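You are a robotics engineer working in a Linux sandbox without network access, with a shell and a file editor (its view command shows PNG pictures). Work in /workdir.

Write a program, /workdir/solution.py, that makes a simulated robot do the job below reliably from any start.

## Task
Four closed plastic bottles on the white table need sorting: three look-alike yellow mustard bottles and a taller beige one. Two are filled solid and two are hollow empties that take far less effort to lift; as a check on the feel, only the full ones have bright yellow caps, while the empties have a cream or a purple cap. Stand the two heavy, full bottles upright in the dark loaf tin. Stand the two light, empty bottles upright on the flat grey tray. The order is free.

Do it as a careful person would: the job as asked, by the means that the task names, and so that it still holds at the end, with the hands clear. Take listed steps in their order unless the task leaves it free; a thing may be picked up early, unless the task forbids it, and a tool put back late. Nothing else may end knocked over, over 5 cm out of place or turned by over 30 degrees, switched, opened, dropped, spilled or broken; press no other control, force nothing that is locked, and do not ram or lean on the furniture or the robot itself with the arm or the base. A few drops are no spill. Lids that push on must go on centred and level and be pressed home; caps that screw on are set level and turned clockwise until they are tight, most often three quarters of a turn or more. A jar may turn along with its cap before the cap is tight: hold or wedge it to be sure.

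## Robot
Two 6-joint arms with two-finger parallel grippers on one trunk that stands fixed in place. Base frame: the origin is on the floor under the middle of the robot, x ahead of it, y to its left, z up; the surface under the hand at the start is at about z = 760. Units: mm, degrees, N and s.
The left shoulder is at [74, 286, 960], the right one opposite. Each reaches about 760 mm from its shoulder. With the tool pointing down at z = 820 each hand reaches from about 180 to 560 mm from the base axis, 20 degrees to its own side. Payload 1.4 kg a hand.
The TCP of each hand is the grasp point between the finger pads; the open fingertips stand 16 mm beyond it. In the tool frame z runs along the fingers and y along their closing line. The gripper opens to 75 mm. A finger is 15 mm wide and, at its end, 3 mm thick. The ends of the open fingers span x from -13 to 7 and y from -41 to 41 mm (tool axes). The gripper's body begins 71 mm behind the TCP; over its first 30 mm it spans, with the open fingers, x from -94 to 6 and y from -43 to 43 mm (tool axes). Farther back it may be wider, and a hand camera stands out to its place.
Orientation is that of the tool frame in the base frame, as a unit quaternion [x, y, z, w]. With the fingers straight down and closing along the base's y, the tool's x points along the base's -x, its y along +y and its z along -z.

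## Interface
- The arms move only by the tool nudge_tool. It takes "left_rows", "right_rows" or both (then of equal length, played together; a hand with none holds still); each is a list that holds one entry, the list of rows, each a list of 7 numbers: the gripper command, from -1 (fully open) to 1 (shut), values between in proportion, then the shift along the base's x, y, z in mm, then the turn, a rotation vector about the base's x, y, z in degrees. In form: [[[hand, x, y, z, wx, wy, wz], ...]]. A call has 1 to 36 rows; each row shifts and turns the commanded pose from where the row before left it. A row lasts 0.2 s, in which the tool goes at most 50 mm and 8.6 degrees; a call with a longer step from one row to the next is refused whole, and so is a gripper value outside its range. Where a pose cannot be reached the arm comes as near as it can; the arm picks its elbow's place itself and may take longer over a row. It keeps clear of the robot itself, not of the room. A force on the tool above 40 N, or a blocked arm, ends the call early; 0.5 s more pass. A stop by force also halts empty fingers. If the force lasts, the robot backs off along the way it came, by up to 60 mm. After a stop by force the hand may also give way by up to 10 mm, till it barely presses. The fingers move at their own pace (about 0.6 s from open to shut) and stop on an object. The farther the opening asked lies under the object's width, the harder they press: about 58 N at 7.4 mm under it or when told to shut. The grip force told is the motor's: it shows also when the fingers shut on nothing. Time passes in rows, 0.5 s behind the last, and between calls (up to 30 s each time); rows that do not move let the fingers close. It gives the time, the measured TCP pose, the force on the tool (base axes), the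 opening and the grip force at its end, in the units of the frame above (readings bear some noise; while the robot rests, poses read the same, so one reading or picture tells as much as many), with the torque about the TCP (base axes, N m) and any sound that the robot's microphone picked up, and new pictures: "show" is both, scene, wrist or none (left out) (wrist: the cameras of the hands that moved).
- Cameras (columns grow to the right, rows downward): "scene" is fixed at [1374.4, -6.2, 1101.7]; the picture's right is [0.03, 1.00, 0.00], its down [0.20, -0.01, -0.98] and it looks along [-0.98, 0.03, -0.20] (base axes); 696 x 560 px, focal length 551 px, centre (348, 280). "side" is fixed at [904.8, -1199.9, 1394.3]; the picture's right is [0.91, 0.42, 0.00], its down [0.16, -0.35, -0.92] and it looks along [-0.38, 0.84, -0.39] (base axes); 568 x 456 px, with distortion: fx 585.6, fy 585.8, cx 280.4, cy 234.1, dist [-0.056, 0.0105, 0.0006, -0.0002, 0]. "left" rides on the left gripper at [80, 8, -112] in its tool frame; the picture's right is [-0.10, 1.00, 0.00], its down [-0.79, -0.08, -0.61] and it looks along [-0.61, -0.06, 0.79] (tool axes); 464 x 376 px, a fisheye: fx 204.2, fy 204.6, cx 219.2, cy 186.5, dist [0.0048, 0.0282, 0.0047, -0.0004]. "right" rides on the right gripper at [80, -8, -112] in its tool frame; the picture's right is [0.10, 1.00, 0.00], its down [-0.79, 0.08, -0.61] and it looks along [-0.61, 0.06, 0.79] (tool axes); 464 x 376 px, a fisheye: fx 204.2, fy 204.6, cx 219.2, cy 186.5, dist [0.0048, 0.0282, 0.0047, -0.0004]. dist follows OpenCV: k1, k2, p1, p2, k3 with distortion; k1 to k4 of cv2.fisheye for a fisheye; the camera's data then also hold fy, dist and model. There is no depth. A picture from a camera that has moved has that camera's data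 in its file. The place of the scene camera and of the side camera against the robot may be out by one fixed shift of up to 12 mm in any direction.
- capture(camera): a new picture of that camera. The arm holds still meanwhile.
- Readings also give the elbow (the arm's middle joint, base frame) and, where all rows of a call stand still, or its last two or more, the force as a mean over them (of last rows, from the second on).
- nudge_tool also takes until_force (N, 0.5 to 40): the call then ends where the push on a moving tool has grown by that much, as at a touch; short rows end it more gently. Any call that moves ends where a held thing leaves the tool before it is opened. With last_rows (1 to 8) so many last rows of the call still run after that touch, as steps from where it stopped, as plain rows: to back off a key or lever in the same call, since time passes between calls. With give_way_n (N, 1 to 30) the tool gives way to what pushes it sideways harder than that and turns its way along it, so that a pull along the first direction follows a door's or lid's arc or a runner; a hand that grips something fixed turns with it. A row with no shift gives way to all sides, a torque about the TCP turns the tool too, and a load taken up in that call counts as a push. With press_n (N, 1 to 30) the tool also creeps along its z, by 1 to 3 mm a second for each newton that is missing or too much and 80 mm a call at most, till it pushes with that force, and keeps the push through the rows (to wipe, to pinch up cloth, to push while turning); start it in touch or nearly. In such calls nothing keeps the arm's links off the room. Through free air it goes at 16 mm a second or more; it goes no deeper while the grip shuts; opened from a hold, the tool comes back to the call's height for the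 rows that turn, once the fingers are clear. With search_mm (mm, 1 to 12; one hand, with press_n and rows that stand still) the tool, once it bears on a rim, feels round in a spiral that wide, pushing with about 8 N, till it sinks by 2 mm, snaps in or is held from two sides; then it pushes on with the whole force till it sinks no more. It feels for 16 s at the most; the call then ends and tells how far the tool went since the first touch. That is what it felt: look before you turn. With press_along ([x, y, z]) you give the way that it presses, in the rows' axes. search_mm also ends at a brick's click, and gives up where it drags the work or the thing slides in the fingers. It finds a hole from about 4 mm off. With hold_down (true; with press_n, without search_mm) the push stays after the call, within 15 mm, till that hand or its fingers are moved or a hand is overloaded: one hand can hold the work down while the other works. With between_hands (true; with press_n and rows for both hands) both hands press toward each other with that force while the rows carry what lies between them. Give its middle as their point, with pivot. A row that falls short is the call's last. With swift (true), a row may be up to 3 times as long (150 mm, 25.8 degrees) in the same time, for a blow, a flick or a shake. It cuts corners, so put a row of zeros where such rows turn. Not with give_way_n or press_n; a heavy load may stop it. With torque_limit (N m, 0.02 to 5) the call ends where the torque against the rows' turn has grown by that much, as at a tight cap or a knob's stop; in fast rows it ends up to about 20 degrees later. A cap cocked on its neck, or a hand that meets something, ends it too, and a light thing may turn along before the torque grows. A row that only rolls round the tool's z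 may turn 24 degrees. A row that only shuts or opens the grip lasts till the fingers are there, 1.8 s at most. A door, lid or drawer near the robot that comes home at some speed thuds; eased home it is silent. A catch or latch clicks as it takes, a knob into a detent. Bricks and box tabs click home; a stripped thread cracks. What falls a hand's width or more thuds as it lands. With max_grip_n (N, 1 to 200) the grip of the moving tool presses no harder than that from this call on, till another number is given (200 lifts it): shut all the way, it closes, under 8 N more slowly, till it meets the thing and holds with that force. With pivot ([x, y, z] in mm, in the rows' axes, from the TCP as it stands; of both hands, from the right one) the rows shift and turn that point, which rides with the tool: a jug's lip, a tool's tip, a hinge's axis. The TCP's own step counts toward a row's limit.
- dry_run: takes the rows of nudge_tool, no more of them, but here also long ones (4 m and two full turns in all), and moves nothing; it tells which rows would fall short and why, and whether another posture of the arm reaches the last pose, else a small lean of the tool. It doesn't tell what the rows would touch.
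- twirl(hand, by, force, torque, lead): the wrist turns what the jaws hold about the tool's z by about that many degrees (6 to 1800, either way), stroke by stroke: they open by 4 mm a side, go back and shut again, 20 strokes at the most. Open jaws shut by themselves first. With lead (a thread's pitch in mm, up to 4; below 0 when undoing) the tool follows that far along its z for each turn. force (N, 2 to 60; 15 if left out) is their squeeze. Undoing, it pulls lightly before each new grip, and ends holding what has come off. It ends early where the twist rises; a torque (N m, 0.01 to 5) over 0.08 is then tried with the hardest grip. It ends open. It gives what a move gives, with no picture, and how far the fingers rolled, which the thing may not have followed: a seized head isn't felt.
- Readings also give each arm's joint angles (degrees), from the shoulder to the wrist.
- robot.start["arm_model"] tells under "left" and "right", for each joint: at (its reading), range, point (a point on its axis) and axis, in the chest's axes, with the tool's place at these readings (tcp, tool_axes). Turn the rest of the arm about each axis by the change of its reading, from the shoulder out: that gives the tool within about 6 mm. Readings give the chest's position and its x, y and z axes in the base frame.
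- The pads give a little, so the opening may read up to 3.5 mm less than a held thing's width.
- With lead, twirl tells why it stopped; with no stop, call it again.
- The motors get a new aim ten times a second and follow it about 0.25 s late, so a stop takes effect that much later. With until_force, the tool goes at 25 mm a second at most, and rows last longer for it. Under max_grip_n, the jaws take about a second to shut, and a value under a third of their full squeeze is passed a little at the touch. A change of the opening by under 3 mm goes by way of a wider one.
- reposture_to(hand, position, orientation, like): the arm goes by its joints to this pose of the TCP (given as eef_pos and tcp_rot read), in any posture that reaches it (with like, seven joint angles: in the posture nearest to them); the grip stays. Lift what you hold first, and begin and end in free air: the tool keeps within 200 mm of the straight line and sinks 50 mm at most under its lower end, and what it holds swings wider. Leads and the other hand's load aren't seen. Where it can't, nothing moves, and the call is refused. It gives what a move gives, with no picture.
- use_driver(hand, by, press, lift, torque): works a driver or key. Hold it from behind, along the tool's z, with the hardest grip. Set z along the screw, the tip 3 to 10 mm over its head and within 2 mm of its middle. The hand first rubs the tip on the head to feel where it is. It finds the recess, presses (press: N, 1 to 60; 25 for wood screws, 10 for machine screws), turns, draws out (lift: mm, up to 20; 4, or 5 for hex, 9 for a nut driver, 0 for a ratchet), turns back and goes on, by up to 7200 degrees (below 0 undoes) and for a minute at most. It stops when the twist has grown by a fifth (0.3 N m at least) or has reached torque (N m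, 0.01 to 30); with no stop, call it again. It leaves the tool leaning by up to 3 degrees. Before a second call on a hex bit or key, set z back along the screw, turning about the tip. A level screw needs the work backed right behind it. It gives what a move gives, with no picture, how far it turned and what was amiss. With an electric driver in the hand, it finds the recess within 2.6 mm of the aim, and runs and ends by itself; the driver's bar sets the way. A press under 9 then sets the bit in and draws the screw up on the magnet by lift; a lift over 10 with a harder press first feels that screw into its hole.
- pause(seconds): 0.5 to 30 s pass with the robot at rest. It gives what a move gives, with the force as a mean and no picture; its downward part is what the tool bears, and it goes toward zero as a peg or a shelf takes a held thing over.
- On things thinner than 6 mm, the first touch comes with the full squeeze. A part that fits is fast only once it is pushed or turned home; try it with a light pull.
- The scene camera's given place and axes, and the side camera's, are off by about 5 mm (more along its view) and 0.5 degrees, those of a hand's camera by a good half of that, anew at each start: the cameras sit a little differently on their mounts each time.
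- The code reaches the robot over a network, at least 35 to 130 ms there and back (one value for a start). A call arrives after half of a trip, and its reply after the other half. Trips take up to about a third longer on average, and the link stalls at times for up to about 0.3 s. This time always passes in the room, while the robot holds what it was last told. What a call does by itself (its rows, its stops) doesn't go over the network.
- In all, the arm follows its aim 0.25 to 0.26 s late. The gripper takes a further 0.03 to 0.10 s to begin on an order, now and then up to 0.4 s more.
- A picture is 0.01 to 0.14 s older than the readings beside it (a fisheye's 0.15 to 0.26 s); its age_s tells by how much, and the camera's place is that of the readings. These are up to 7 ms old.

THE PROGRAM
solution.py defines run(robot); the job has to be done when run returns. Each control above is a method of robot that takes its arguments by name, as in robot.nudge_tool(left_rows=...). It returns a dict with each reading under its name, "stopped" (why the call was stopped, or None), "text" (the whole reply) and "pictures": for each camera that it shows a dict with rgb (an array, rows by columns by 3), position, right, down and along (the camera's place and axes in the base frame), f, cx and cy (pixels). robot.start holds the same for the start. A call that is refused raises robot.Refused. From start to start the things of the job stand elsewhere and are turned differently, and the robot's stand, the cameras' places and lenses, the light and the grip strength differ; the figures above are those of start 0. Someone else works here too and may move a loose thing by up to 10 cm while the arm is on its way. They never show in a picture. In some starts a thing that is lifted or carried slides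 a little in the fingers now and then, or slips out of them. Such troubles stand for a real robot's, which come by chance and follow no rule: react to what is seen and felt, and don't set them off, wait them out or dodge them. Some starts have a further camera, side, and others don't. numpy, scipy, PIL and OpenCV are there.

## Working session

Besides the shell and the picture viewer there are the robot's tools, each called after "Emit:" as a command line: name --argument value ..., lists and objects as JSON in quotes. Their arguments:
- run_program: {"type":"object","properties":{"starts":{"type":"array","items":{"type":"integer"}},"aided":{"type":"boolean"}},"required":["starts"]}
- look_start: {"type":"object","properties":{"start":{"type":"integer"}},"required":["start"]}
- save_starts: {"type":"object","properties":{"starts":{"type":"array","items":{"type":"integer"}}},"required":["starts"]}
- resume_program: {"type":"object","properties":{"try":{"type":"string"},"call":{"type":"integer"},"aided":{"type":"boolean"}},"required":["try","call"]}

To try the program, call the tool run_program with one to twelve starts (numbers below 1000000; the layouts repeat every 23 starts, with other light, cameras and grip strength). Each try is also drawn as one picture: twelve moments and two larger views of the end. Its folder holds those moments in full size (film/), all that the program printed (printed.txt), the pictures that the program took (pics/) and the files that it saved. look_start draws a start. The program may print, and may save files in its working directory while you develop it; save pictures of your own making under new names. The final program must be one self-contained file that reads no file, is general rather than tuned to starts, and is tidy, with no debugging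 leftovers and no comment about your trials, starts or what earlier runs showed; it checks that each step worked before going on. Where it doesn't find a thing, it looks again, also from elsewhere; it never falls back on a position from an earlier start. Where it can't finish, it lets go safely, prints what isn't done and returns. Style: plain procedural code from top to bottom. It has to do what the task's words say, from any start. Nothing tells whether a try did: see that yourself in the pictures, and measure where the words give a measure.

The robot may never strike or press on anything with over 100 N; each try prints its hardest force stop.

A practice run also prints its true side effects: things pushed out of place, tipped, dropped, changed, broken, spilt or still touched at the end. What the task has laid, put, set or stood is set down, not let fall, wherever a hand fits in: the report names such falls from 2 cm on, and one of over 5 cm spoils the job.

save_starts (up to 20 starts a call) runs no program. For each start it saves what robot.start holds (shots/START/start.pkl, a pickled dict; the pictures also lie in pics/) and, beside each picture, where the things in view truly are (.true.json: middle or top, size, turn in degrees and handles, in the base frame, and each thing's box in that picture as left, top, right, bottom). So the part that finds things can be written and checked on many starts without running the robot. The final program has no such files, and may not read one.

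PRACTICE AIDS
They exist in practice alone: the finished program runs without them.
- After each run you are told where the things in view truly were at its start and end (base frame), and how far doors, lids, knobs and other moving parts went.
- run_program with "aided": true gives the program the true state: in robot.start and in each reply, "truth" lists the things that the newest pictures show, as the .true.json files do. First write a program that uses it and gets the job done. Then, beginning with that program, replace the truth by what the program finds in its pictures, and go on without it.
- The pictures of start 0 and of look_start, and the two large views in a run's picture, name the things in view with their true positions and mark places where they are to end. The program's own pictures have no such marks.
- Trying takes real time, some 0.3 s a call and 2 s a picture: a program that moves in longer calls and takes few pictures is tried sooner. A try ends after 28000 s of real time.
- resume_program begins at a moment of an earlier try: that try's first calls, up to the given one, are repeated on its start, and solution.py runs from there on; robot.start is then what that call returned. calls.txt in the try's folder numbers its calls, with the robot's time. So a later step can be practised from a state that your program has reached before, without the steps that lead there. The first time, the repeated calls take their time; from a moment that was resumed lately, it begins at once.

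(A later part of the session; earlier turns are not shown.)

```bash
cd /workdir; sed -n 1,420p solution.py
```

```text
"""Sort four bottles: the full ones into the loaf tin, the empty ones onto the tray.

The bottles, the tin and the tray are known shapes. Their outlines are fitted to the pictures of
all cameras together with the cameras' own places, which also tells where each hand truly is.
A bottle is gripped, weighed, carried and set down, with a new look before every step.
Poses are 4 x 4 matrices in the base frame; lengths are in mm, angles in degrees, forces in N.
"""
import cv2
import numpy as np
from numpy.linalg import inv, norm
from scipy.linalg import block_diag
from scipy.spatial.distance import cdist
from scipy.spatial.transform import Rotation

TABLE = 760.0
FLOOR = 4.0  # height of the tin's and the tray's floor over the table
UP = np.array([0.0, 0.0, 1.0])
HANDS = ("left", "right")
SIDE = {"left": 1, "right": -1}
KINDS = ("tray", "tin", "tall", "mustard", "mustard", "mustard")
FULL_WEIGHT, EMPTY_WEIGHT = 5.0, 0.9
OPEN, SHUT = -1.0, 1.0
RANDOM = np.random.default_rng(0)


# ---------------------------------------------------------------- poses

def turn(vector):
    return Rotation.from_rotvec(vector, degrees=True).as_matrix()


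def pose(position, rotation):
    T = np.zeros(np.broadcast_shapes(np.shape(position)[:-1], np.shape(rotation)[:-2]) + (4, 4))
    T[..., :3, :3], T[..., :3, 3], T[..., 3, 3] = rotation, position, 1
    return T


def upright(x, y, yaw, height=0.0):
    return pose([x, y, TABLE + height], turn(yaw * UP))


def moved(T, step):
    """T shifted by step[:3] and turned about its own origin by step[3:], both in base axes."""
    return pose(T[..., :3, 3] + step[..., :3], turn(step[..., 3:]) @ T[..., :3, :3])


def step_between(A, B):
    rotation = Rotation.from_matrix(B[:3, :3] @ A[:3, :3].T)
    return np.r_[B[:3, 3] - A[:3, 3], rotation.as_rotvec(degrees=True)]


def carry_step(source, target):
    """The matrix that makes a rigid step about one point into the same step about another."""
    matrix = np.eye(6)
    matrix[:3, 3:] = np.radians(np.cross(np.eye(3), target - source)).T
    return matrix


def covariance(*spreads):
    return np.diag(np.square(np.hstack(spreads, dtype=float)))


def raised(T, height):
    return pose(T[..., :3, 3] + height * UP, T[..., :3, :3])


def to_base(T, points):
    return points @ np.swapaxes(T[..., :3, :3], -1, -2) + T[..., None, :3, 3]


def to_local(T, points):
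    return (points - T[:3, 3]) @ T[:3, :3]


def yaw_of(T):
    return np.degrees(np.arctan2(T[1, 0], T[0, 0]))


def tilt_of(T):
    return np.degrees(np.arccos(np.clip(T[..., 2, 2], -1, 1)))


def is_upright(T):
    return tilt_of(T) < 7


def tool_pose(numbers):
    """The pose for x, y, z, heading, roll and lean; the fingers lean from straight down toward the heading."""
    numbers = np.asarray(numbers, float)
    angles = numbers[..., 3:].reshape(-1, 3) * [1, 1, -1]
    rotation = Rotation.from_euler("ZXY", angles, degrees=True).as_matrix() * [-1, 1, -1]
    return pose(numbers[..., :3], rotation.reshape(numbers.shape[:-1] + (3, 3)))


def tool_numbers(T):
    angles = Rotation.from_matrix(T[:3, :3] * [-1, 1, -1]).as_euler("ZXY", degrees=True)
    return np.r_[T[:3, 3], angles * [1, 1, -1]]


def ramp(x, zero, one):
    return np.clip((x - zero) / (one - zero), 0, 1)


def evolve(cost, low, high, count):
    """The numbers between low and high with the least cost, and that cost."""
    low, high = np.array(low, float), np.array(high, float)
    samples = np.r_[[(low + high) / 2], RANDOM.uniform(low, high, (4 * count, len(low)))]
    for generation in range(12):
        costs = cost(samples)
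        elite = samples[np.argsort(costs)[:count // 10]]
        noise = RANDOM.laplace(size=(9 * len(elite), len(low))) * (high - low) * 0.08 * 0.72 ** generation
        samples = np.r_[elite, np.clip(np.repeat(elite, 9, 0) + noise, low, high)]
    return elite[0], costs.min()


# ---------------------------------------------------------------- shapes

def ovals(colour, *rings):
    return [(z, a, b, 0.76 * a, 0.76 * b, colour) for z, a, b in rings]


def discs(colour, *rings):
    return [(z, r, r, r, r, colour) for z, r in rings]


def oblongs(colour, *rings):
    return [(z, a, b, r, r, colour) for z, a, b, r in rings]


# A shape is a stack of rings: height, half length, half width, the corner's two radii, colour.
RINGS = {
    "mustard": ovals("yellow", (0, 41, 23.6), (4, 44.2, 26.2), (14, 45, 26.2), (35, 44, 25.5),
                     (55, 41.4, 24.3), (70, 41, 24), (88, 43.3, 25.5), (108, 45, 26.4),
                     (125, 42.3, 25.3), (136, 36.4, 22.1), (144, 25.6, 18.1))
    + discs("cap", (150, 17), (151, 18.7), (163.5, 18.7), (164.5, 13), (170, 11.3), (186, 4.5)),
    "tall": ovals("beige", (0, 44, 26.5), (5, 48.7, 29.7), (40, 48.8, 29.6), (80, 49.2, 30.1),
                  (115, 49.1, 30.5), (130, 46.1, 28.5), (160, 35.8, 22), (190, 26, 15.9),
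                  (219, 16.5, 12.5)) + discs("purple", (220, 18.5), (246, 19)),
    "tin": oblongs("shadow", (0, 103, 43, 9), (5, 108, 48, 11))
    + oblongs("dark", (35, 112.5, 52.3, 11), (66, 117, 57, 11))
    + oblongs("rim", (67, 124.5, 65, 17), (70, 125, 65, 17), (70, 116, 56, 11))
    + oblongs("dark", (35, 110, 50, 11), (FLOOR, 103, 43, 9)),
    "tray": oblongs("tray", (18, 179, 134, 49), (21, 179, 134, 49)),
}
# For keeping clear, each is a few blocks: half length, half width, corner radius, bottom, top.
BLOCKS = {
    "mustard": [(45, 26.5, 21, 0, 140), (19, 19, 19, 140, 186)],
    "tall": [(49.5, 30.5, 24, 0, 150), (38, 25, 21, 150, 200), (21, 19, 19, 200, 246)],
    "tin": [(125, 65, 15, 0, 70)],
    "tray": [(180, 135, 45, 0, 22)],
}
HOLLOW = {"tin": (104, 44, 9), "tray": (162, 117, 38), "table": (110, 260, 30)}
# Where a bottle can be held: the fingertips' height on it, and how far it may slide before it is lost.
GRIPS = {"mustard": {"cap": (151.5, 8), "body": (98, 40)}, "tall": {"cap": (216, 24)}}


def build_mesh(rings):
    n = 7 if rings[0][1] > 80 else 0
    edge = np.linspace(0, 1, n + 1, endpoint=False)[1:]
    along, across = np.r_[np.ones(n + 7), edge[::-1]], np.r_[edge, np.ones(n + 7)]
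    angle = np.radians(np.r_[np.zeros(n), np.linspace(0, 90, 7), np.full(n, 90)])
    points = []
    for z, a, b, ra, rb, _ in rings:
        x = along * (a - ra + 0.05) + ra * np.cos(angle)
        y = across * (b - rb + 0.05) + rb * np.sin(angle)
        x, y = np.r_[x, -x[::-1]], np.r_[y, y[::-1]]
        points.append(np.c_[np.r_[x, -x], np.r_[y, -y], np.full(2 * len(x), z)])
    V = np.array([points[0] * [0.001, 0.001, 1]] + points + [points[-1] * [0.001, 0.001, 1]])
    W = np.roll(V, -1, 1)
    normals = np.cross(W[1:] - V[:-1], V[1:] - W[:-1])
    return {"points": V, "next": W, "normals": normals / norm(normals, axis=2, keepdims=True),
            "middles": (V[:-1] + V[1:] + W[:-1] + W[1:]) / 4,
            "colours": np.array([ring[5] for ring in rings[:1] + rings])}


MESHES = {kind: build_mesh(rings) for kind, rings in RINGS.items()}


def outside_oblong(points, a, b, radius):
    x, y = np.abs(points[..., 0]) - a + radius, np.abs(points[..., 1]) - b + radius
    return np.hypot(np.maximum(x, 0), np.maximum(y, 0)) + np.minimum(np.maximum(x, y), 0) - radius


def distance_to(things, points):
    """Distance of each point from the nearest of the things; below zero inside."""
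    nearest = np.full(points.shape[:-1], 500.0)
    for thing in things:
        p = to_local(thing["pose"], points)
        for a, b, radius, bottom, top in BLOCKS[thing["kind"]]:
            side = outside_oblong(p, a, b, radius)
            end = np.maximum(bottom - p[..., 2], p[..., 2] - top)
            gap = np.hypot(np.maximum(side, 0), np.maximum(end, 0))
            nearest = np.minimum(nearest, gap + np.minimum(np.maximum(side, end), 0))
    return nearest


def ground_under(things, T):
    """What a bottle at this pose is over: the tray, the tin or the bare table."""
    for place in things:
        if place["kind"] in HOLLOW and outside_oblong(to_local(place["pose"], T[:3, 3]), *HOLLOW[place["kind"]]) < 0:
            return place["kind"]
    return "table"


def standing(things, kind, T):
    """The pose nearest to T in which a thing of this kind stands on what is under it."""
    return upright(T[0, 3], T[1, 3], yaw_of(T), FLOOR * (kind not in HOLLOW and ground_under(things, T) != "table"))


# ---------------------------------------------------------------- the arms

FOOT = {hand: np.array([60.0, 300.0 * SIDE[hand], 960.0]) for hand in HANDS}
UPPER_ARM, FOREARM, WRIST_LINK, ELBOW_OFFSET = 264.0, 252.2, 73.4, 13.8
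WRIST = np.array([-44.0, 0.0, -167.0])  # where the last two joints' axes cross, in the tool frame
FINGERTIP = np.array([7.0, 39.5, 16.0])
HAND_MIDDLE = np.array([[-35.0, 0.0, -115.0]])
STIFFNESS = np.array([80, 80, 80, 11, 11, 11]) * 1000.0  # N mm per radian
JOINT_LOW, JOINT_HIGH = np.array([-120, -45, 26, -85, -85, -118]), np.array([120, 115, 165, 88, 85, 118])
# Balls that cover the gripper and its camera, and one open finger: x, y, z, radius.
BODY_BALLS = np.array([[-20, 0, -85, 28], [-68, 0, -85, 28], [-44, 0, -125, 38], [-44, 0, -167, 45],
                       [35, 0, -112, 18], [80, 0, -112, 24]], float)
FINGER_BALLS = np.array([[-3, 40, 5, 12], [-16, 46, -24, 22], [-20, 52, -60, 26], [-62, 52, -62, 28]], float)
# The readings come from the motors. The true tool pose differs by faults that are learnt from the pictures:
# the foot's pose, each joint's zero, each joint's droop under the hand, and a rest in the tool's frame.
FAULTS = covariance([6, 6, 6, 0.7, 0.7, 0.1], [0.5, 0.4, 0.3, 2.5, 1.3, 2.3],
                    [0, 0.1, 0.1, 0.4, 0.4, 0.4], [2.8, 2.8, 2.8, 0.3, 0.3, 0.3])
FAULT_DRIFT = covariance(np.zeros(18), [1, 1, 1, 0.3, 0.3, 0.3])


def solve_arm(hand, T):
    """Joint angles, a point on each joint's axis and the axes, for tool poses T."""
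    fingers = T[..., :3, 2]
    wrist = T[..., :3, 3] + T[..., :3, :3] @ WRIST
    foot = FOOT[hand]
    out = (wrist - foot) * [1, 1, 0]
    out /= norm(out, axis=-1, keepdims=True)
    across = np.cross(UP, out)

    def in_plane(angle):
        return np.sin(angle)[..., None] * out + np.cos(angle)[..., None] * UP

    slope = np.arctan2((fingers * out).sum(-1), fingers[..., 2]) % (2 * np.pi)
    shoulder, knuckle = foot + 20 * out, wrist - WRIST_LINK * in_plane(slope)
    span = knuckle - shoulder
    cosine = ((span ** 2).sum(-1) - UPPER_ARM ** 2 - FOREARM ** 2) / (2 * UPPER_ARM * FOREARM)
    bend = np.arccos(np.clip(cosine, -1, 1))
    lift = (np.arctan2((span * out).sum(-1), span[..., 2])
            - np.arctan2(FOREARM * np.sin(bend), UPPER_ARM + FOREARM * np.cos(bend)))
    elbow = bend + np.radians(ELBOW_OFFSET) - 3 * np.maximum(cosine - 1, 0)
    swivel = np.cross(across, in_plane(slope))
    roll = np.arctan2((np.cross(swivel, T[..., :3, 0]) * fingers).sum(-1), (swivel * T[..., :3, 0]).sum(-1))
    angles = np.stack([np.arctan2(out[..., 1], out[..., 0]), lift, elbow, slope - lift - elbow,
                       np.arcsin(np.clip((fingers * across).sum(-1), -1, 1)), roll], -1)
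    points = np.stack([foot + 0 * out, shoulder, shoulder + UPPER_ARM * in_plane(lift), knuckle, wrist, wrist], -2)
    return np.degrees(angles), points, np.stack([UP + 0 * out, across, across, across, swivel, fingers], -2)


def arm_balls(hand, T, opening):
    """Middles and radii of balls that cover the arm at tool poses T."""
    _, points, axes = solve_arm(hand, T)
    finger = FINGER_BALLS - [0, (75 - opening) / 2, 0, 0]
    gripper = np.r_[BODY_BALLS, finger, finger * [1, -1, 1, 1]]
    part = np.array([[0.25], [0.5], [0.75], [1.0]])
    links = [points[..., None, i, :] * (1 - part) + points[..., None, i + 1, :] * part for i in (1, 2)]
    motor = points[..., None, 4, :] - 40 * axes[..., None, 4, :]
    middles = np.concatenate([to_base(T, gripper[:, :3]), motor] + links, -2)
    return middles, np.r_[gripper[:, 3], 38, np.full(8, 44)]


def joint_steps(hand, T):
    """The tool's step for a degree of each joint, and each joint's lever on a weight at the TCP."""
    _, points, axes = solve_arm(hand, T)
    swing = np.cross(axes, T[:3, 3] - points)
    return np.c_[np.radians(swing), axes].T, swing[:, 2]


def sag(hand, T, weight):
    """The step by which a weight in the fingers bends the soft arm."""
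    steps, levers = joint_steps(hand, T)
    return steps @ np.degrees(-weight * levers / STIFFNESS)


def fault_steps(hand, T):
    """The step from the read tool pose T toward the true one, for a unit of each of the arm's faults."""
    steps, _ = joint_steps(hand, T)
    droop = (carry_step(T[:3, 3], to_base(T, HAND_MIDDLE)[0]) @ steps)[2]
    return np.c_[carry_step(FOOT[hand], T[:3, 3]), steps, steps * droop, block_diag(T[:3, :3], T[:3, :3])]


def read_pose(world, hand):
    reading = world["reading"]
    return pose(reading[hand + "_eef_pos"], Rotation.from_quat(reading[hand + "_tcp_rot"]).as_matrix())


def opening_of(world, hand):
    return world["reading"][hand + "_opening"]


def true_pose(world, hand):
    T = read_pose(world, hand)
    return moved(T, fault_steps(hand, T) @ world[hand]["faults"])


def as_read(world, hand, goal):
    """What the tool's pose will read when it truly is at the goal."""
    T = goal
    for _ in range(4):
        T = moved(goal, -fault_steps(hand, T) @ world[hand]["faults"])
    return T


# ---------------------------------------------------------------- pictures

def project(view, points):
    picture = view["picture"]
    x, y, z = np.moveaxis(to_local(view["pose"], points), -1, 0)
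    k = picture.get("dist", np.zeros(5))
    if picture.get("model") == "fisheye":
        r = np.hypot(x, y) + 1e-9
        angle = np.minimum(np.arctan2(r, z), 1.6)
        scale = angle * np.polyval([k[3], k[2], k[1], k[0], 1], angle ** 2) / r
    else:
        z = np.maximum(z, 30)
        scale = np.polyval([k[4], k[1], k[0], 1], np.minimum((x * x + y * y) / z ** 2, 1.5)) / z
    return np.stack([picture["cx"] + picture["f"] * scale * x,
                     picture["cy"] + picture.get("fy", picture["f"]) * scale * y], -1)


def pixel_at(image, spots):
    columns = np.clip(np.rint(spots[..., 0]), 0, image.shape[1] - 1).astype(int)
    return image[np.clip(np.rint(spots[..., 1]), 0, image.shape[0] - 1).astype(int), columns]


def blend_at(image, spots):
    return cv2.remap(image, spots.astype(np.float32), None, cv2.INTER_LINEAR, borderMode=cv2.BORDER_REPLICATE)


def camera_pose(picture):
    axes = np.array([picture["right"], picture["down"], picture["along"]]).T
    return pose(picture["position"], Rotation.from_matrix(axes).as_matrix())


def colour_maps(image):
    """For each colour, how well each pixel matches it; the table is (1, 1, 1) in the image."""
    red, green, blue = cv2.split(cv2.GaussianBlur(image, (0, 0), 0.6))
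    green, blue = green / (red + 0.01), blue / (red + 0.01)
    yellow = ramp(blue, 0.56, 0.42) * ramp(green, 0.66, 0.73) * ramp(red, 0.15, 0.25)
    pale = ramp(blue, 0.92, 0.85) * ramp(blue, 0.42, 0.54) * ramp(green, 0.78, 0.84) * ramp(red, 0.35, 0.48)
    purple = ramp(green, 0.86, 0.76) * ramp(blue - green, 0, 0.08)
    plain = ramp(blue, 0.72, 0.82) * ramp(green, 0.84, 0.91)
    with_labels = np.zeros(red.shape, np.uint8)
    borders = cv2.findContours((yellow > 0.5).astype(np.uint8), cv2.RETR_EXTERNAL, cv2.CHAIN_APPROX_SIMPLE)[0]
    cv2.drawContours(with_labels, borders, -1, 1, -1)
    maps = {"yellow": np.minimum(yellow + 0.6 * pale, 1), "cap": np.minimum(yellow + pale, 1),
            "beige": np.minimum(pale + purple, 1), "purple": purple,
            "dark": plain * ramp(red, 0.62, 0.5), "rim": plain * ramp(red, 0.82, 0.62)}
    maps["mustard"] = np.maximum(yellow, with_labels)
    maps["tall"] = maps["beige"] * (1 - maps["mustard"])
    maps["tin"] = maps["dark"] * ramp(blue, 0.8, 0.88)
    maps["tray"] = plain * ramp(red, 0.86, 0.72) * ramp(red, 0.34, 0.52) * ramp(blue, 0.86, 0.94)
    return maps


def guess_camera(world, view):
    """Set the view's camera to its likely pose, with the doubt in that."""
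    camera = world[view["name"]]
    if view["name"] in HANDS:
        steps = fault_steps(view["name"], view["read"])
        tool = moved(view["read"], steps @ camera["faults"])
        T = tool @ camera["mount"]
        view["steps"] = carry_step(tool[:3, 3], T[:3, 3]) @ steps
        view.update(pose=T, guess=T, doubt=view["steps"] @ camera["doubt"] @ view["steps"].T)
    else:
        view.update(pose=camera["pose"], guess=camera["pose"], doubt=camera["doubt"])


def make_view(world, name, picture):
    """A picture with its camera's likely pose, its colour maps and the pixels that tell nothing."""
    view = {"name": name, "picture": picture}
    if name in HANDS:
        view["read"] = read_pose(world, name)
    guess_camera(world, view)
    rgb = picture["rgb"].astype(np.float32)
    height, width = rgb.shape[:2]
    blind = np.ones((height, width), np.uint8)
    blind[2:-2, 2:-2] = 0
    if picture.get("model") == "fisheye":
        rows, columns = np.mgrid[:height, :width]
        blind[np.hypot(columns - width / 2, rows - height / 2) > width / 2 - 6] = 1
    if "white" not in world[name]:
        spots = project(view, np.mgrid[350:900:15, -450:600:15, TABLE:TABLE + 1].reshape(3, -1).T)
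        cloth = pixel_at(rgb, spots[pixel_at(blind, spots) == 0])
        world[name]["white"] = np.median(cloth[cloth.min(1) >= np.percentile(cloth.min(1), 70)], 0)
    view["image"] = rgb / world[name]["white"]
    view["maps"] = colour_maps(view["image"])
    arms = np.zeros_like(blind)
    for hand in HANDS:
        middles, radii = arm_balls(hand, true_pose(world, hand), opening_of(world, hand))
        ahead = to_local(view["pose"], middles)
        for spot, radius, place in zip(project(view, middles), radii, ahead):
            if norm(place) > radius + 35 and place[2] > 0:
                size = 1.15 * picture["f"] * (radius + 4) / norm(place)
                cv2.circle(arms, tuple(int(v) for v in spot), int(size), 1, -1)
    if name in HANDS:
        gap = np.array([[7, 1, 16], [7, -1, 16], [7, -1, -40], [7, 1, -40]]) * [1, opening_of(world, name) / 2, 1]
        cv2.fillConvexPoly(arms, project(view, to_base(true_pose(world, name), gap)).astype(np.int32), 0)
    view["blind"] = blind | cv2.dilate(arms & (view["maps"]["dark"] > 0.5), np.ones((5, 5), np.uint8))
    return view


def facing(view, thing):
    """Which faces of the thing's mesh look toward the camera, and how far off they are."""
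    mesh = MESHES[thing["kind"]]
    rays = to_local(thing["pose"], view["pose"][:3, 3]) - mesh["middles"]
    return (rays * mesh["normals"]).sum(2) > 0, norm(rays, axis=2)


def render(view, things):
    """For each pixel, the index of the thing that it shows (-1 for none) and its distance."""
    corners, depths, owners = [np.zeros((1, 4, 2))], [[1e5]], [[-1]]
```

Emit:
run_program --starts '[400,401,402,403,404,405,406,407,408,409,410,411]'

```text
start 400: the program ran to its end; ended at 510 s after 386 calls; force stops 0; side effects: none; picture: runs/019_start400/film.png
truly, at the start (base frame, mm): cleanser bottle middle [470.0, 10.0, 881.0], turned -147.0 degrees; object tray middle [613.0, -245.0, 771.0], turned -95.0 degrees; mild mustard bottle middle [527.0, 209.0, 840.0], turned -141.0 degrees; loaf tin top [417.0, 435.0, 764.0], turned -76.0 degrees; mustard bottle middle [661.0, 344.0, 840.0], turned -16.0 degrees; honey mustard bottle middle [706.0, 115.0, 840.0], turned -63.0 degrees; cleanser cap middle [470.0, 10.0, 995.0], turned -147.0 degrees; nozzle cap middle [527.0, 209.0, 929.0], turned -141.0 degrees; loaf tin middle [417.0, 435.0, 795.0], turned -76.0 degrees; nozzle cap middle [661.0, 344.0, 929.0], turned -16.0 degrees; nozzle cap middle [706.0, 115.0, 929.0], turned -63.0 degrees
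truly, at the end (base frame, mm): cleanser bottle middle [624.0, -329.0, 885.0], turned 175.0 degrees; object tray middle [613.0, -245.0, 771.0], turned -95.0 degrees; mild mustard bottle middle [409.0, 493.0, 844.0], turned -107.0 degrees; loaf tin top [417.0, 435.0, 764.0], turned -76.0 degrees; mustard bottle middle [432.0, 388.0, 844.0], turned 80.0 degrees; honey mustard bottle middle [572.0, -169.0, 844.0], turned -94.0 degrees; nozzle cap middle [432.0, 388.0, 933.0], turned 80.0 degrees; nozzle cap middle [409.0, 493.0, 933.0], turned -107.0 degrees; cleanser cap middle [624.0, -329.0, 999.0], turned 175.0 degrees; nozzle cap middle [572.0, -169.0, 933.0], turned -94.0 degrees; loaf tin middle [417.0, 435.0, 795.0], turned -76.0 degrees
truly, parts that move: kitchen scale tare button slides from 0 (shut) to 2 (open) mm: -0 at the start, -0 to -0 on the way, -0 at the end

start 401: the program ran to its end; ended at 539 s after 380 calls; force stops 0; side effects: none; picture: runs/019_start401/film.png
truly, at the start (base frame, mm): cleanser bottle middle [412.0, -5.0, 881.0], turned -89.0 degrees; object tray middle [528.0, -292.0, 771.0], turned 108.0 degrees; mild mustard bottle middle [334.0, 139.0, 840.0], turned -60.0 degrees; loaf tin top [435.0, 410.0, 764.0], turned -125.0 degrees; mustard bottle middle [531.0, 195.0, 840.0], turned -59.0 degrees; honey mustard bottle middle [668.0, 83.0, 840.0], turned -136.0 degrees; nozzle cap middle [334.0, 139.0, 929.0], turned -60.0 degrees; cleanser cap middle [412.0, -5.0, 995.0], turned -89.0 degrees; nozzle cap middle [531.0, 195.0, 929.0], turned -59.0 degrees; loaf tin middle [435.0, 410.0, 795.0], turned -125.0 degrees; nozzle cap middle [668.0, 83.0, 929.0], turned -136.0 degrees
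truly, at the end (base frame, mm): cleanser bottle middle [573.0, -365.0, 885.0], turned -160.0 degrees; object tray middle [528.0, -292.0, 771.0], turned 108.0 degrees; mild mustard bottle middle [415.0, 371.0, 844.0], turned 61.0 degrees; loaf tin top [435.0, 410.0, 764.0], turned -125.0 degrees; mustard bottle middle [468.0, 453.0, 844.0], turned 19.0 degrees; honey mustard bottle middle [489.0, -219.0, 844.0], turned -161.0 degrees; nozzle cap middle [415.0, 371.0, 933.0], turned 61.0 degrees; cleanser cap middle [573.0, -365.0, 999.0], turned -160.0 degrees; nozzle cap middle [468.0, 453.0, 933.0], turned 19.0 degrees; nozzle cap middle [489.0, -219.0, 933.0], turned -161.0 degrees; loaf tin middle [435.0, 410.0, 795.0], turned -125.0 degrees
truly, parts that move: scale power button slides from 0 (shut) to 2 (open) mm: -0 at the start, -0 to -0 on the way, -0 at the end; kitchen scale tare button slides from 0 (shut) to 2 (open) mm: -0 at the start, -0 to -0 on the way, -0 at the end

start 402: the program ran to its end; ended at 472 s after 346 calls; force stops 0; side effects: none; picture: runs/019_start402/film.png
truly, at the start (base frame, mm): cleanser bottle middle [436.0, 93.0, 881.0], turned -170.0 degrees; object tray middle [574.0, -147.0, 771.0], turned -4.0 degrees; mild mustard bottle middle [441.0, 210.0, 840.0], turned 83.0 degrees; loaf tin top [461.0, 443.0, 764.0], turned 154.0 degrees; mustard bottle middle [534.0, 259.0, 840.0], turned 104.0 degrees; honey mustard bottle middle [627.0, 139.0, 840.0], turned 52.0 degrees; nozzle cap middle [441.0, 210.0, 929.0], turned 83.0 degrees; cleanser cap middle [436.0, 93.0, 995.0], turned -170.0 degrees; nozzle cap middle [534.0, 259.0, 929.0], turned 104.0 degrees; loaf tin middle [461.0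, 443.0, 795.0], turned 154.0 degrees; nozzle cap middle [627.0, 139.0, 929.0], turned 52.0 degrees
truly, at the end (base frame, mm): cleanser bottle middle [644.0, -193.0, 885.0], turned 171.0 degrees; object tray middle [574.0, -147.0, 771.0], turned -4.0 degrees; mild mustard bottle middle [418.0, 467.0, 844.0], turned 128.0 degrees; loaf tin top [461.0, 443.0, 764.0], turned 154.0 degrees; mustard bottle middle [510.0, 421.0, 844.0], turned 123.0 degrees; honey mustard bottle middle [513.0, -108.0, 844.0], turned -1.0 degrees; nozzle cap middle [418.0, 467.0, 933.0], turned 128.0 degrees; nozzle cap middle [510.0, 421.0, 933.0], turned 123.0 degrees; cleanser cap middle [644.0, -193.0, 999.0], turned 171.0 degrees; loaf tin middle [461.0, 443.0, 795.0], turned 154.0 degrees; nozzle cap middle [513.0, -108.0, 933.0], turned -1.0 degrees
truly, parts that move: kitchen scale tare button slides from 0 (shut) to 2 (open) mm: -0 at the start, -0 to -0 on the way, -0 at the end

start 403: the program ran to its end; ended at 494 s after 374 calls; force stops 0; side effects: none; picture: runs/019_start403/film.png
truly, at the start (base frame, mm): cleanser bottle middle [448.0, 99.0, 881.0], turned 13.0 degrees; object tray middle [498.0, -125.0, 771.0], turned 179.0 degrees; mild mustard bottle middle [342.0, 361.0, 840.0], turned 11.0 degrees; loaf tin top [461.0, 488.0, 764.0], turned -2.0 degrees; mustard bottle middle [498.0, 219.0, 840.0], turned -97.0 degrees; honey mustard bottle middle [711.0, 96.0, 840.0], turned -126.0 degrees; nozzle cap middle [342.0, 361.0, 929.0], turned 11.0 degrees; cleanser cap middle [448.0, 99.0, 995.0], turned 13.0 degrees; nozzle cap middle [498.0, 219.0, 929.0], turned -97.0 degrees; loaf tin middle [461.0, 488.0, 795.0], turned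 -2.0 degrees
truly, at the end (base frame, mm): cleanser bottle middle [564.0, -170.0, 885.0], turned -2.0 degrees; object tray middle [498.0, -125.0, 771.0], turned 179.0 degrees; mild mustard bottle middle [518.0, 486.0, 844.0], turned 28.0 degrees; loaf tin top [461.0, 488.0, 764.0], turned -2.0 degrees; mustard bottle middle [407.0, 485.0, 844.0], turned -30.0 degrees; honey mustard bottle middle [429.0, -108.0, 844.0], turned -117.0 degrees; nozzle cap middle [407.0, 485.0, 933.0], turned -30.0 degrees; nozzle cap middle [518.0, 486.0, 933.0], turned 28.0 degrees; cleanser cap middle [564.0, -170.0, 999.0], turned -2.0 degrees; nozzle cap middle [429.0, -108.0, 933.0], turned -117.0 degrees; loaf tin middle [461.0, 488.0, 795.0], turned -2.0 degrees
truly, parts that move: scale power button slides from 0 (shut) to 2 (open) mm: -0 at the start, -0 to -0 on the way, -0 at the end; kitchen scale tare button slides from 0 (shut) to 2 (open) mm: -0 at the start, -0 to -0 on the way, -0 at the end

start 404: the program ran to its end; ended at 554 s after 407 calls; force stops 0; side effects: none; picture: runs/019_start404/film.png
truly, at the start (base frame, mm): cleanser bottle middle [517.0, 73.0, 881.0], turned -106.0 degrees; object tray middle [455.0, -202.0, 771.0], turned -78.0 degrees; mild mustard bottle middle [424.0, 155.0, 840.0], turned 105.0 degrees; loaf tin top [518.0, 573.0, 764.0], turned 140.0 degrees; mustard bottle middle [570.0, 227.0, 840.0], turned -59.0 degrees; honey mustard bottle middle [669.0, 138.0, 840.0], turned 75.0 degrees; nozzle cap middle [424.0, 155.0, 929.0], turned 105.0 degrees; cleanser cap middle [517.0, 73.0, 995.0], turned -106.0 degrees; nozzle cap middle [570.0, 227.0, 929.0], turned -59.0 degrees; nozzle cap middle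 [669.0, 138.0, 929.0], turned 75.0 degrees
truly, at the end (base frame, mm): cleanser bottle middle [496.0, -280.0, 885.0], turned -167.0 degrees; object tray middle [455.0, -202.0, 771.0], turned -78.0 degrees; mild mustard bottle middle [563.0, 540.0, 844.0], turned 171.0 degrees; loaf tin top [518.0, 573.0, 764.0], turned 140.0 degrees; mustard bottle middle [485.0, 601.0, 844.0], turned -18.0 degrees; honey mustard bottle middle [442.0, -139.0, 844.0], turned 17.0 degrees; cleanser cap middle [496.0, -280.0, 999.0], turned -167.0 degrees; nozzle cap middle [442.0, -139.0, 933.0], turned 17.0 degrees; nozzle cap middle [485.0, 601.0, 933.0], turned -18.0 degrees; nozzle cap middle [563.0, 540.0, 933.0], turned 171.0 degrees; loaf tin middle [518.0, 573.0, 795.0], turned 140.0 degrees
truly, parts that move: kitchen scale tare button slides from 0 (shut) to 2 (open) mm: -0 at the start, -0 to -0 on the way, -0 at the end

start 405: the program ran to its end; ended at 534 s after 389 calls; force stops 0; side effects: none; picture: runs/019_start405/film.png
truly, at the start (base frame, mm): cleanser bottle middle [432.0, -81.0, 881.0], turned -154.0 degrees; object tray middle [522.0, -435.0, 771.0], turned 82.0 degrees; mild mustard bottle middle [386.0, 58.0, 840.0], turned 61.0 degrees; loaf tin top [533.0, 375.0, 764.0], turned 90.0 degrees; mustard bottle middle [616.0, 172.0, 840.0], turned -27.0 degrees; honey mustard bottle middle [750.0, -82.0, 840.0], turned 21.0 degrees; cleanser cap middle [432.0, -81.0, 995.0], turned -154.0 degrees; nozzle cap middle [386.0, 58.0, 929.0], turned 61.0 degrees; nozzle cap middle [616.0, 172.0, 929.0], turned -27.0 degrees; loaf tin middle [533.0, 375.0, 795.0], turned 90.0 degrees
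truly, at the end (base frame, mm): cleanser bottle middle [531.0, -519.0, 885.0], turned 172.0 degrees; object tray middle [522.0, -435.0, 771.0], turned 82.0 degrees; mild mustard bottle middle [530.0, 328.0, 844.0], turned -116.0 degrees; loaf tin top [533.0, 375.0, 764.0], turned 90.0 degrees; mustard bottle middle [535.0, 430.0, 844.0], turned 57.0 degrees; honey mustard bottle middle [549.0, -377.0, 844.0], turned -48.0 degrees; cleanser cap middle [531.0, -519.0, 999.0], turned 172.0 degrees; nozzle cap middle [530.0, 328.0, 933.0], turned -116.0 degrees; nozzle cap middle [535.0, 430.0, 933.0], turned 57.0 degrees; nozzle cap middle [549.0, -377.0, 933.0], turned -48.0 degrees; loaf tin middle [533.0, 375.0, 795.0], turned 90.0 degrees
truly, parts that move: scale power button slides from 0 (shut) to 2 (open) mm: -0 at the start, -0 to -0 on the way, -0 at the end; kitchen scale tare button slides from 0 (shut) to 2 (open) mm: -0 at the start, -0 to -0 on the way, -0 at the end

start 406: the program ran to its end; ended at 482 s after 343 calls; force stops 0; side effects: none; picture: runs/019_start406/film.png
truly, at the start (base frame, mm): cleanser bottle middle [515.0, 25.0, 881.0], turned 129.0 degrees; object tray middle [437.0, -292.0, 771.0], turned -100.0 degrees; mild mustard bottle middle [395.0, 63.0, 840.0], turned 15.0 degrees; mustard bottle middle [579.0, 185.0, 840.0], turned 51.0 degrees; honey mustard bottle middle [614.0, 38.0, 840.0], turned -85.0 degrees; nozzle cap middle [395.0, 63.0, 929.0], turned 15.0 degrees; cleanser cap middle [515.0, 25.0, 995.0], turned 129.0 degrees; nozzle cap middle [579.0, 185.0, 929.0], turned 51.0 degrees; nozzle cap middle [614.0, 38.0, 929.0], turned -85.0 degrees; loaf tin middle [570.0, 323.0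, 795.0], turned 2.0 degrees
truly, at the end (base frame, mm): cleanser bottle middle [466.0, -369.0, 885.0], turned 80.0 degrees; object tray middle [437.0, -292.0, 771.0], turned -100.0 degrees; mild mustard bottle middle [627.0, 332.0, 844.0], turned -1.0 degrees; loaf tin top [570.0, 323.0, 764.0], turned 2.0 degrees; mustard bottle middle [520.0, 322.0, 844.0], turned 30.0 degrees; honey mustard bottle middle [419.0, -222.0, 844.0], turned -125.0 degrees; cleanser cap middle [466.0, -369.0, 999.0], turned 80.0 degrees; nozzle cap middle [520.0, 322.0, 933.0], turned 30.0 degrees; nozzle cap middle [419.0, -222.0, 933.0], turned -125.0 degrees; nozzle cap middle [627.0, 332.0, 933.0], turned -1.0 degrees; loaf tin middle [570.0, 323.0, 795.0], turned 2.0 degrees
truly, parts that move: scale power button slides from 0 (shut) to 2 (open) mm: -0 at the start, -0 to -0 on the way, -0 at the end

start 407: the program ran to its end; ended at 488 s after 365 calls; force stops 0; side effects: none; picture: runs/019_start407/film.png
truly, at the start (base frame, mm): cleanser bottle middle [477.0, 60.0, 881.0], turned 130.0 degrees; object tray middle [564.0, -253.0, 771.0], turned -11.0 degrees; mild mustard bottle middle [461.0, 186.0, 840.0], turned -78.0 degrees; loaf tin top [423.0, 489.0, 764.0], turned -167.0 degrees; mustard bottle middle [625.0, 160.0, 840.0], turned 6.0 degrees; honey mustard bottle middle [625.0, -35.0, 840.0], turned 174.0 degrees; nozzle cap middle [461.0, 186.0, 929.0], turned -78.0 degrees; cleanser cap middle [477.0, 60.0, 995.0], turned 130.0 degrees; nozzle cap middle [625.0, 160.0, 929.0], turned 6.0 degrees; nozzle cap middle [625.0, -35.0, 929.0], turned 174.0 degrees; loaf tin middle [423.0, 489.0, 795.0], turned -167.0 degrees
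truly, at the end (base frame, mm): cleanser bottle middle [645.0, -289.0, 885.0], turned 79.0 degrees; object tray middle [564.0, -253.0, 771.0], turned -11.0 degrees; mild mustard bottle middle [468.0, 498.0, 844.0], turned 40.0 degrees; loaf tin top [423.0, 489.0, 764.0], turned -167.0 degrees; mustard bottle middle [370.0, 477.0, 844.0], turned -21.0 degrees; honey mustard bottle middle [505.0, -238.0, 844.0], turned -118.0 degrees; nozzle cap middle [370.0, 477.0, 933.0], turned -21.0 degrees; nozzle cap middle [468.0, 498.0, 933.0], turned 40.0 degrees; nozzle cap middle [505.0, -238.0, 933.0], turned -118.0 degrees; cleanser cap middle [645.0, -289.0, 999.0], turned 79.0 degrees; loaf tin middle [423.0, 489.0, 795.0], turned -167.0 degrees
truly, parts that move: kitchen scale tare button slides from 0 (shut) to 2 (open) mm: -0 at the start, -0 to -0 on the way, -0 at the end; scale power button slides from 0 (shut) to 2 (open) mm: -0 at the start, -0 to -0 on the way, -0 at the end

start 408: the program ran to its end; ended at 484 s after 363 calls; force stops 0; side effects: none; picture: runs/019_start408/film.png
truly, at the start (base frame, mm): cleanser bottle middle [409.0, -1.0, 881.0], turned -67.0 degrees; object tray middle [465.0, -385.0, 771.0], turned 97.0 degrees; mild mustard bottle middle [410.0, 162.0, 840.0], turned 89.0 degrees; mustard bottle middle [540.0, 217.0, 840.0], turned -99.0 degrees; honey mustard bottle middle [676.0, 98.0, 840.0], turned -68.0 degrees; cleanser cap middle [409.0, -1.0, 995.0], turned -67.0 degrees; nozzle cap middle [410.0, 162.0, 929.0], turned 89.0 degrees; nozzle cap middle [540.0, 217.0, 929.0], turned -99.0 degrees; nozzle cap middle [676.0, 98.0, 929.0], turned -68.0 degrees
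truly, at the end (base frame, mm): cleanser bottle middle [495.0, -466.0, 885.0], turned -169.0 degrees; object tray middle [465.0, -385.0, 771.0], turned 97.0 degrees; mild mustard bottle middle [555.0, 406.0, 844.0], turned -158.0 degrees; loaf tin top [500.0, 414.0, 764.0], turned 173.0 degrees; mustard bottle middle [452.0, 421.0, 844.0], turned -159.0 degrees; honey mustard bottle middle [395.0, -311.0, 844.0], turned -80.0 degrees; cleanser cap middle [495.0, -466.0, 999.0], turned -169.0 degrees; nozzle cap middle [395.0, -311.0, 933.0], turned -80.0 degrees; nozzle cap middle [452.0, 421.0, 933.0], turned -159.0 degrees; nozzle cap middle [555.0, 406.0, 933.0], turned -158.0 degrees; loaf tin middle [500.0, 414.0, 795.0], turned 173.0 degrees
truly, parts that move: kitchen scale tare button slides from 0 (shut) to 2 (open) mm: -0 at the start, -0 to -0 on the way, -0 at the end; scale power button slides from 0 (shut) to 2 (open) mm: -0 at the start, -0 to -0 on the way, -0 at the end

start 409: the program ran to its end; ended at 505 s after 374 calls; force stops 0; side effects: none; picture: runs/019_start409/film.png
truly, at the start (base frame, mm): cleanser bottle middle [497.0, -28.0, 881.0], turned -61.0 degrees; object tray middle [488.0, -355.0, 771.0], turned -118.0 degrees; mild mustard bottle middle [379.0, 91.0, 840.0], turned 155.0 degrees; loaf tin top [425.0, 305.0, 764.0], turned 82.0 degrees; mustard bottle middle [625.0, 84.0, 840.0], turned 32.0 degrees; honey mustard bottle middle [782.0, -47.0, 840.0], turned -117.0 degrees; nozzle cap middle [379.0, 91.0, 929.0], turned 155.0 degrees; cleanser cap middle [497.0, -28.0, 995.0], turned -61.0 degrees; loaf tin middle [425.0, 305.0, 795.0], turned 82.0 degrees; nozzle cap middle [625.0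, 84.0, 929.0], turned 32.0 degrees
truly, at the end (base frame, mm): cleanser bottle middle [496.0, -439.0, 885.0], turned -116.0 degrees; object tray middle [488.0, -355.0, 771.0], turned -118.0 degrees; mild mustard bottle middle [434.0, 356.0, 844.0], turned -131.0 degrees; loaf tin top [425.0, 305.0, 764.0], turned 82.0 degrees; mustard bottle middle [417.0, 256.0, 844.0], turned 53.0 degrees; honey mustard bottle middle [545.0, -295.0, 844.0], turned 174.0 degrees; cleanser cap middle [496.0, -439.0, 999.0], turned -116.0 degrees; nozzle cap middle [434.0, 356.0, 933.0], turned -131.0 degrees; nozzle cap middle [417.0, 256.0, 933.0], turned 53.0 degrees; nozzle cap middle [545.0, -295.0, 933.0], turned 174.0 degrees; loaf tin middle [425.0, 305.0, 795.0], turned 82.0 degrees
truly, parts that move: scale power button slides from 0 (shut) to 2 (open) mm: -0 at the start, -0 to -0 on the way, -0 at the end; kitchen scale tare button slides from 0 (shut) to 2 (open) mm: -0 at the start, -0 to -0 on the way, -0 at the end

start 410: the program ran to its end; ended at 472 s after 355 calls; force stops 0; side effects: none; picture: runs/019_start410/film.png
truly, at the start (base frame, mm): cleanser bottle middle [473.0, 24.0, 881.0], turned -67.0 degrees; object tray middle [577.0, -414.0, 771.0], turned -48.0 degrees; mild mustard bottle middle [416.0, 254.0, 840.0], turned 163.0 degrees; loaf tin top [565.0, 430.0, 764.0], turned 22.0 degrees; mustard bottle middle [453.0, 149.0, 840.0], turned 179.0 degrees; honey mustard bottle middle [730.0, 4.0, 840.0], turned -46.0 degrees; nozzle cap middle [453.0, 149.0, 929.0], turned 179.0 degrees; cleanser cap middle [473.0, 24.0, 995.0], turned -67.0 degrees; nozzle cap middle [416.0, 254.0, 929.0], turned 163.0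 degrees
truly, at the end (base frame, mm): cleanser bottle middle [623.0, -485.0, 885.0], turned -135.0 degrees; object tray middle [577.0, -414.0, 771.0], turned -48.0 degrees; mild mustard bottle middle [612.0, 460.0, 844.0], turned -155.0 degrees; mustard bottle middle [516.0, 412.0, 844.0], turned -149.0 degrees; honey mustard bottle middle [538.0, -371.0, 844.0], turned -123.0 degrees; nozzle cap middle [516.0, 412.0, 933.0], turned -149.0 degrees; nozzle cap middle [538.0, -371.0, 933.0], turned -123.0 degrees; cleanser cap middle [623.0, -485.0, 999.0], turned -135.0 degrees; nozzle cap middle [612.0, 460.0, 933.0], turned -155.0 degrees; loaf tin middle [565.0, 430.0, 795.0], turned 22.0 degrees
truly, parts that move: scale power button slides from 0 (shut) to 2 (open) mm: -0 at the start, -0 to -0 on the way, -0 at the end; kitchen scale tare button slides from 0 (shut) to 2 (open) mm: -0 at the start, -0 to -0 on the way, -0 at the end

start 411: the program ran to its end; ended at 504 s after 376 calls; force stops 0; side effects: none; picture: runs/019_start411/film.png
truly, at the start (base frame, mm): cleanser bottle middle [416.0, -21.0, 881.0], turned -95.0 degrees; object tray middle [554.0, -353.0, 771.0], turned -126.0 degrees; mild mustard bottle middle [409.0, 132.0, 840.0], turned 40.0 degrees; loaf tin top [509.0, 423.0, 764.0], turned 80.0 degrees; mustard bottle middle [542.0, 129.0, 840.0], turned -93.0 degrees; honey mustard bottle middle [629.0, 28.0, 840.0], turned -71.0 degrees; nozzle cap middle [409.0, 132.0, 929.0], turned 40.0 degrees; cleanser cap middle [416.0, -21.0, 995.0], turned -95.0 degrees; nozzle cap middle [542.0, 129.0, 929.0], turned -93.0 degrees; nozzle cap middle [629.0, 28.0, 929.0], turned -71.0 degrees; loaf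 tin middle [509.0, 423.0, 795.0], turned 80.0 degrees
truly, at the end (base frame, mm): cleanser bottle middle [548.0, -431.0, 885.0], turned -124.0 degrees; object tray middle [554.0, -353.0, 771.0], turned -126.0 degrees; mild mustard bottle middle [522.0, 476.0, 844.0], turned 46.0 degrees; loaf tin top [509.0, 423.0, 764.0], turned 80.0 degrees; mustard bottle middle [494.0, 371.0, 844.0], turned -68.0 degrees; honey mustard bottle middle [567.0, -278.0, 844.0], turned -149.0 degrees; cleanser cap middle [548.0, -431.0, 999.0], turned -124.0 degrees; nozzle cap middle [494.0, 371.0, 933.0], turned -68.0 degrees; nozzle cap middle [522.0, 476.0, 933.0], turned 46.0 degrees; nozzle cap middle [567.0, -278.0, 933.0], turned -149.0 degrees; loaf tin middle [509.0, 423.0, 795.0], turned 80.0 degrees
truly, parts that move: kitchen scale tare button slides from 0 (shut) to 2 (open) mm: -0 at the start, -0 to -0 on the way, -0 at the end
```

```bash
cd /workdir/runs; for d in 019_start4*; do echo "== $d: $(wc -l < $d/printed.txt) lines"; head -c 500 $d/printed.txt; done; ls 019_start400; head -c 700 019_start400/calls.txt
```

```text
== 019_start400: 0 lines
== 019_start401: 0 lines
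== 019_start402: 0 lines
== 019_start403: 0 lines
== 019_start404: 0 lines
== 019_start405: 0 lines
== 019_start406: 0 lines
== 019_start407: 0 lines
== 019_start408: 0 lines
== 019_start409: 0 lines
== 019_start410: 0 lines
== 019_start411: 0 lines
calls.txt
film
film.png
pics
printed.txt
solution.py
1 1.7 s nudge_tool
2 3.2 s nudge_tool
3 5.3 s nudge_tool
4 5.4 s capture
5 7.9 s nudge_tool
6 7.9 s capture
7 10.3 s nudge_tool
8 10.3 s capture
9 12.8 s nudge_tool
10 12.8 s capture
11 12.9 s capture
12 13.1 s capture
13 47.0 s nudge_tool
14 49.0 s nudge_tool
15 51.0 s nudge_tool
16 52.1 s nudge_tool
17 53.3 s nudge_tool
18 54.5 s nudge_tool
19 55.7 s nudge_tool
20 55.8 s capture
21 56.0 s capture
22 56.2 s capture
23 56.3 s capture
24 60.2 s nudge_tool
25 61.4 s nudge_tool
26 61.4 s capture
27 61.7 s capture
28 61.8 s capture
29 62.0 s capture
30 65.8 s nudge_tool
31 67.0 s nudge_tool
32 68.1 s nudge_tool
33 68.2 s capture
34 68.3 s capture
35 68.4 s capture
36 68.5 s capture
37 72.2 s nud
```

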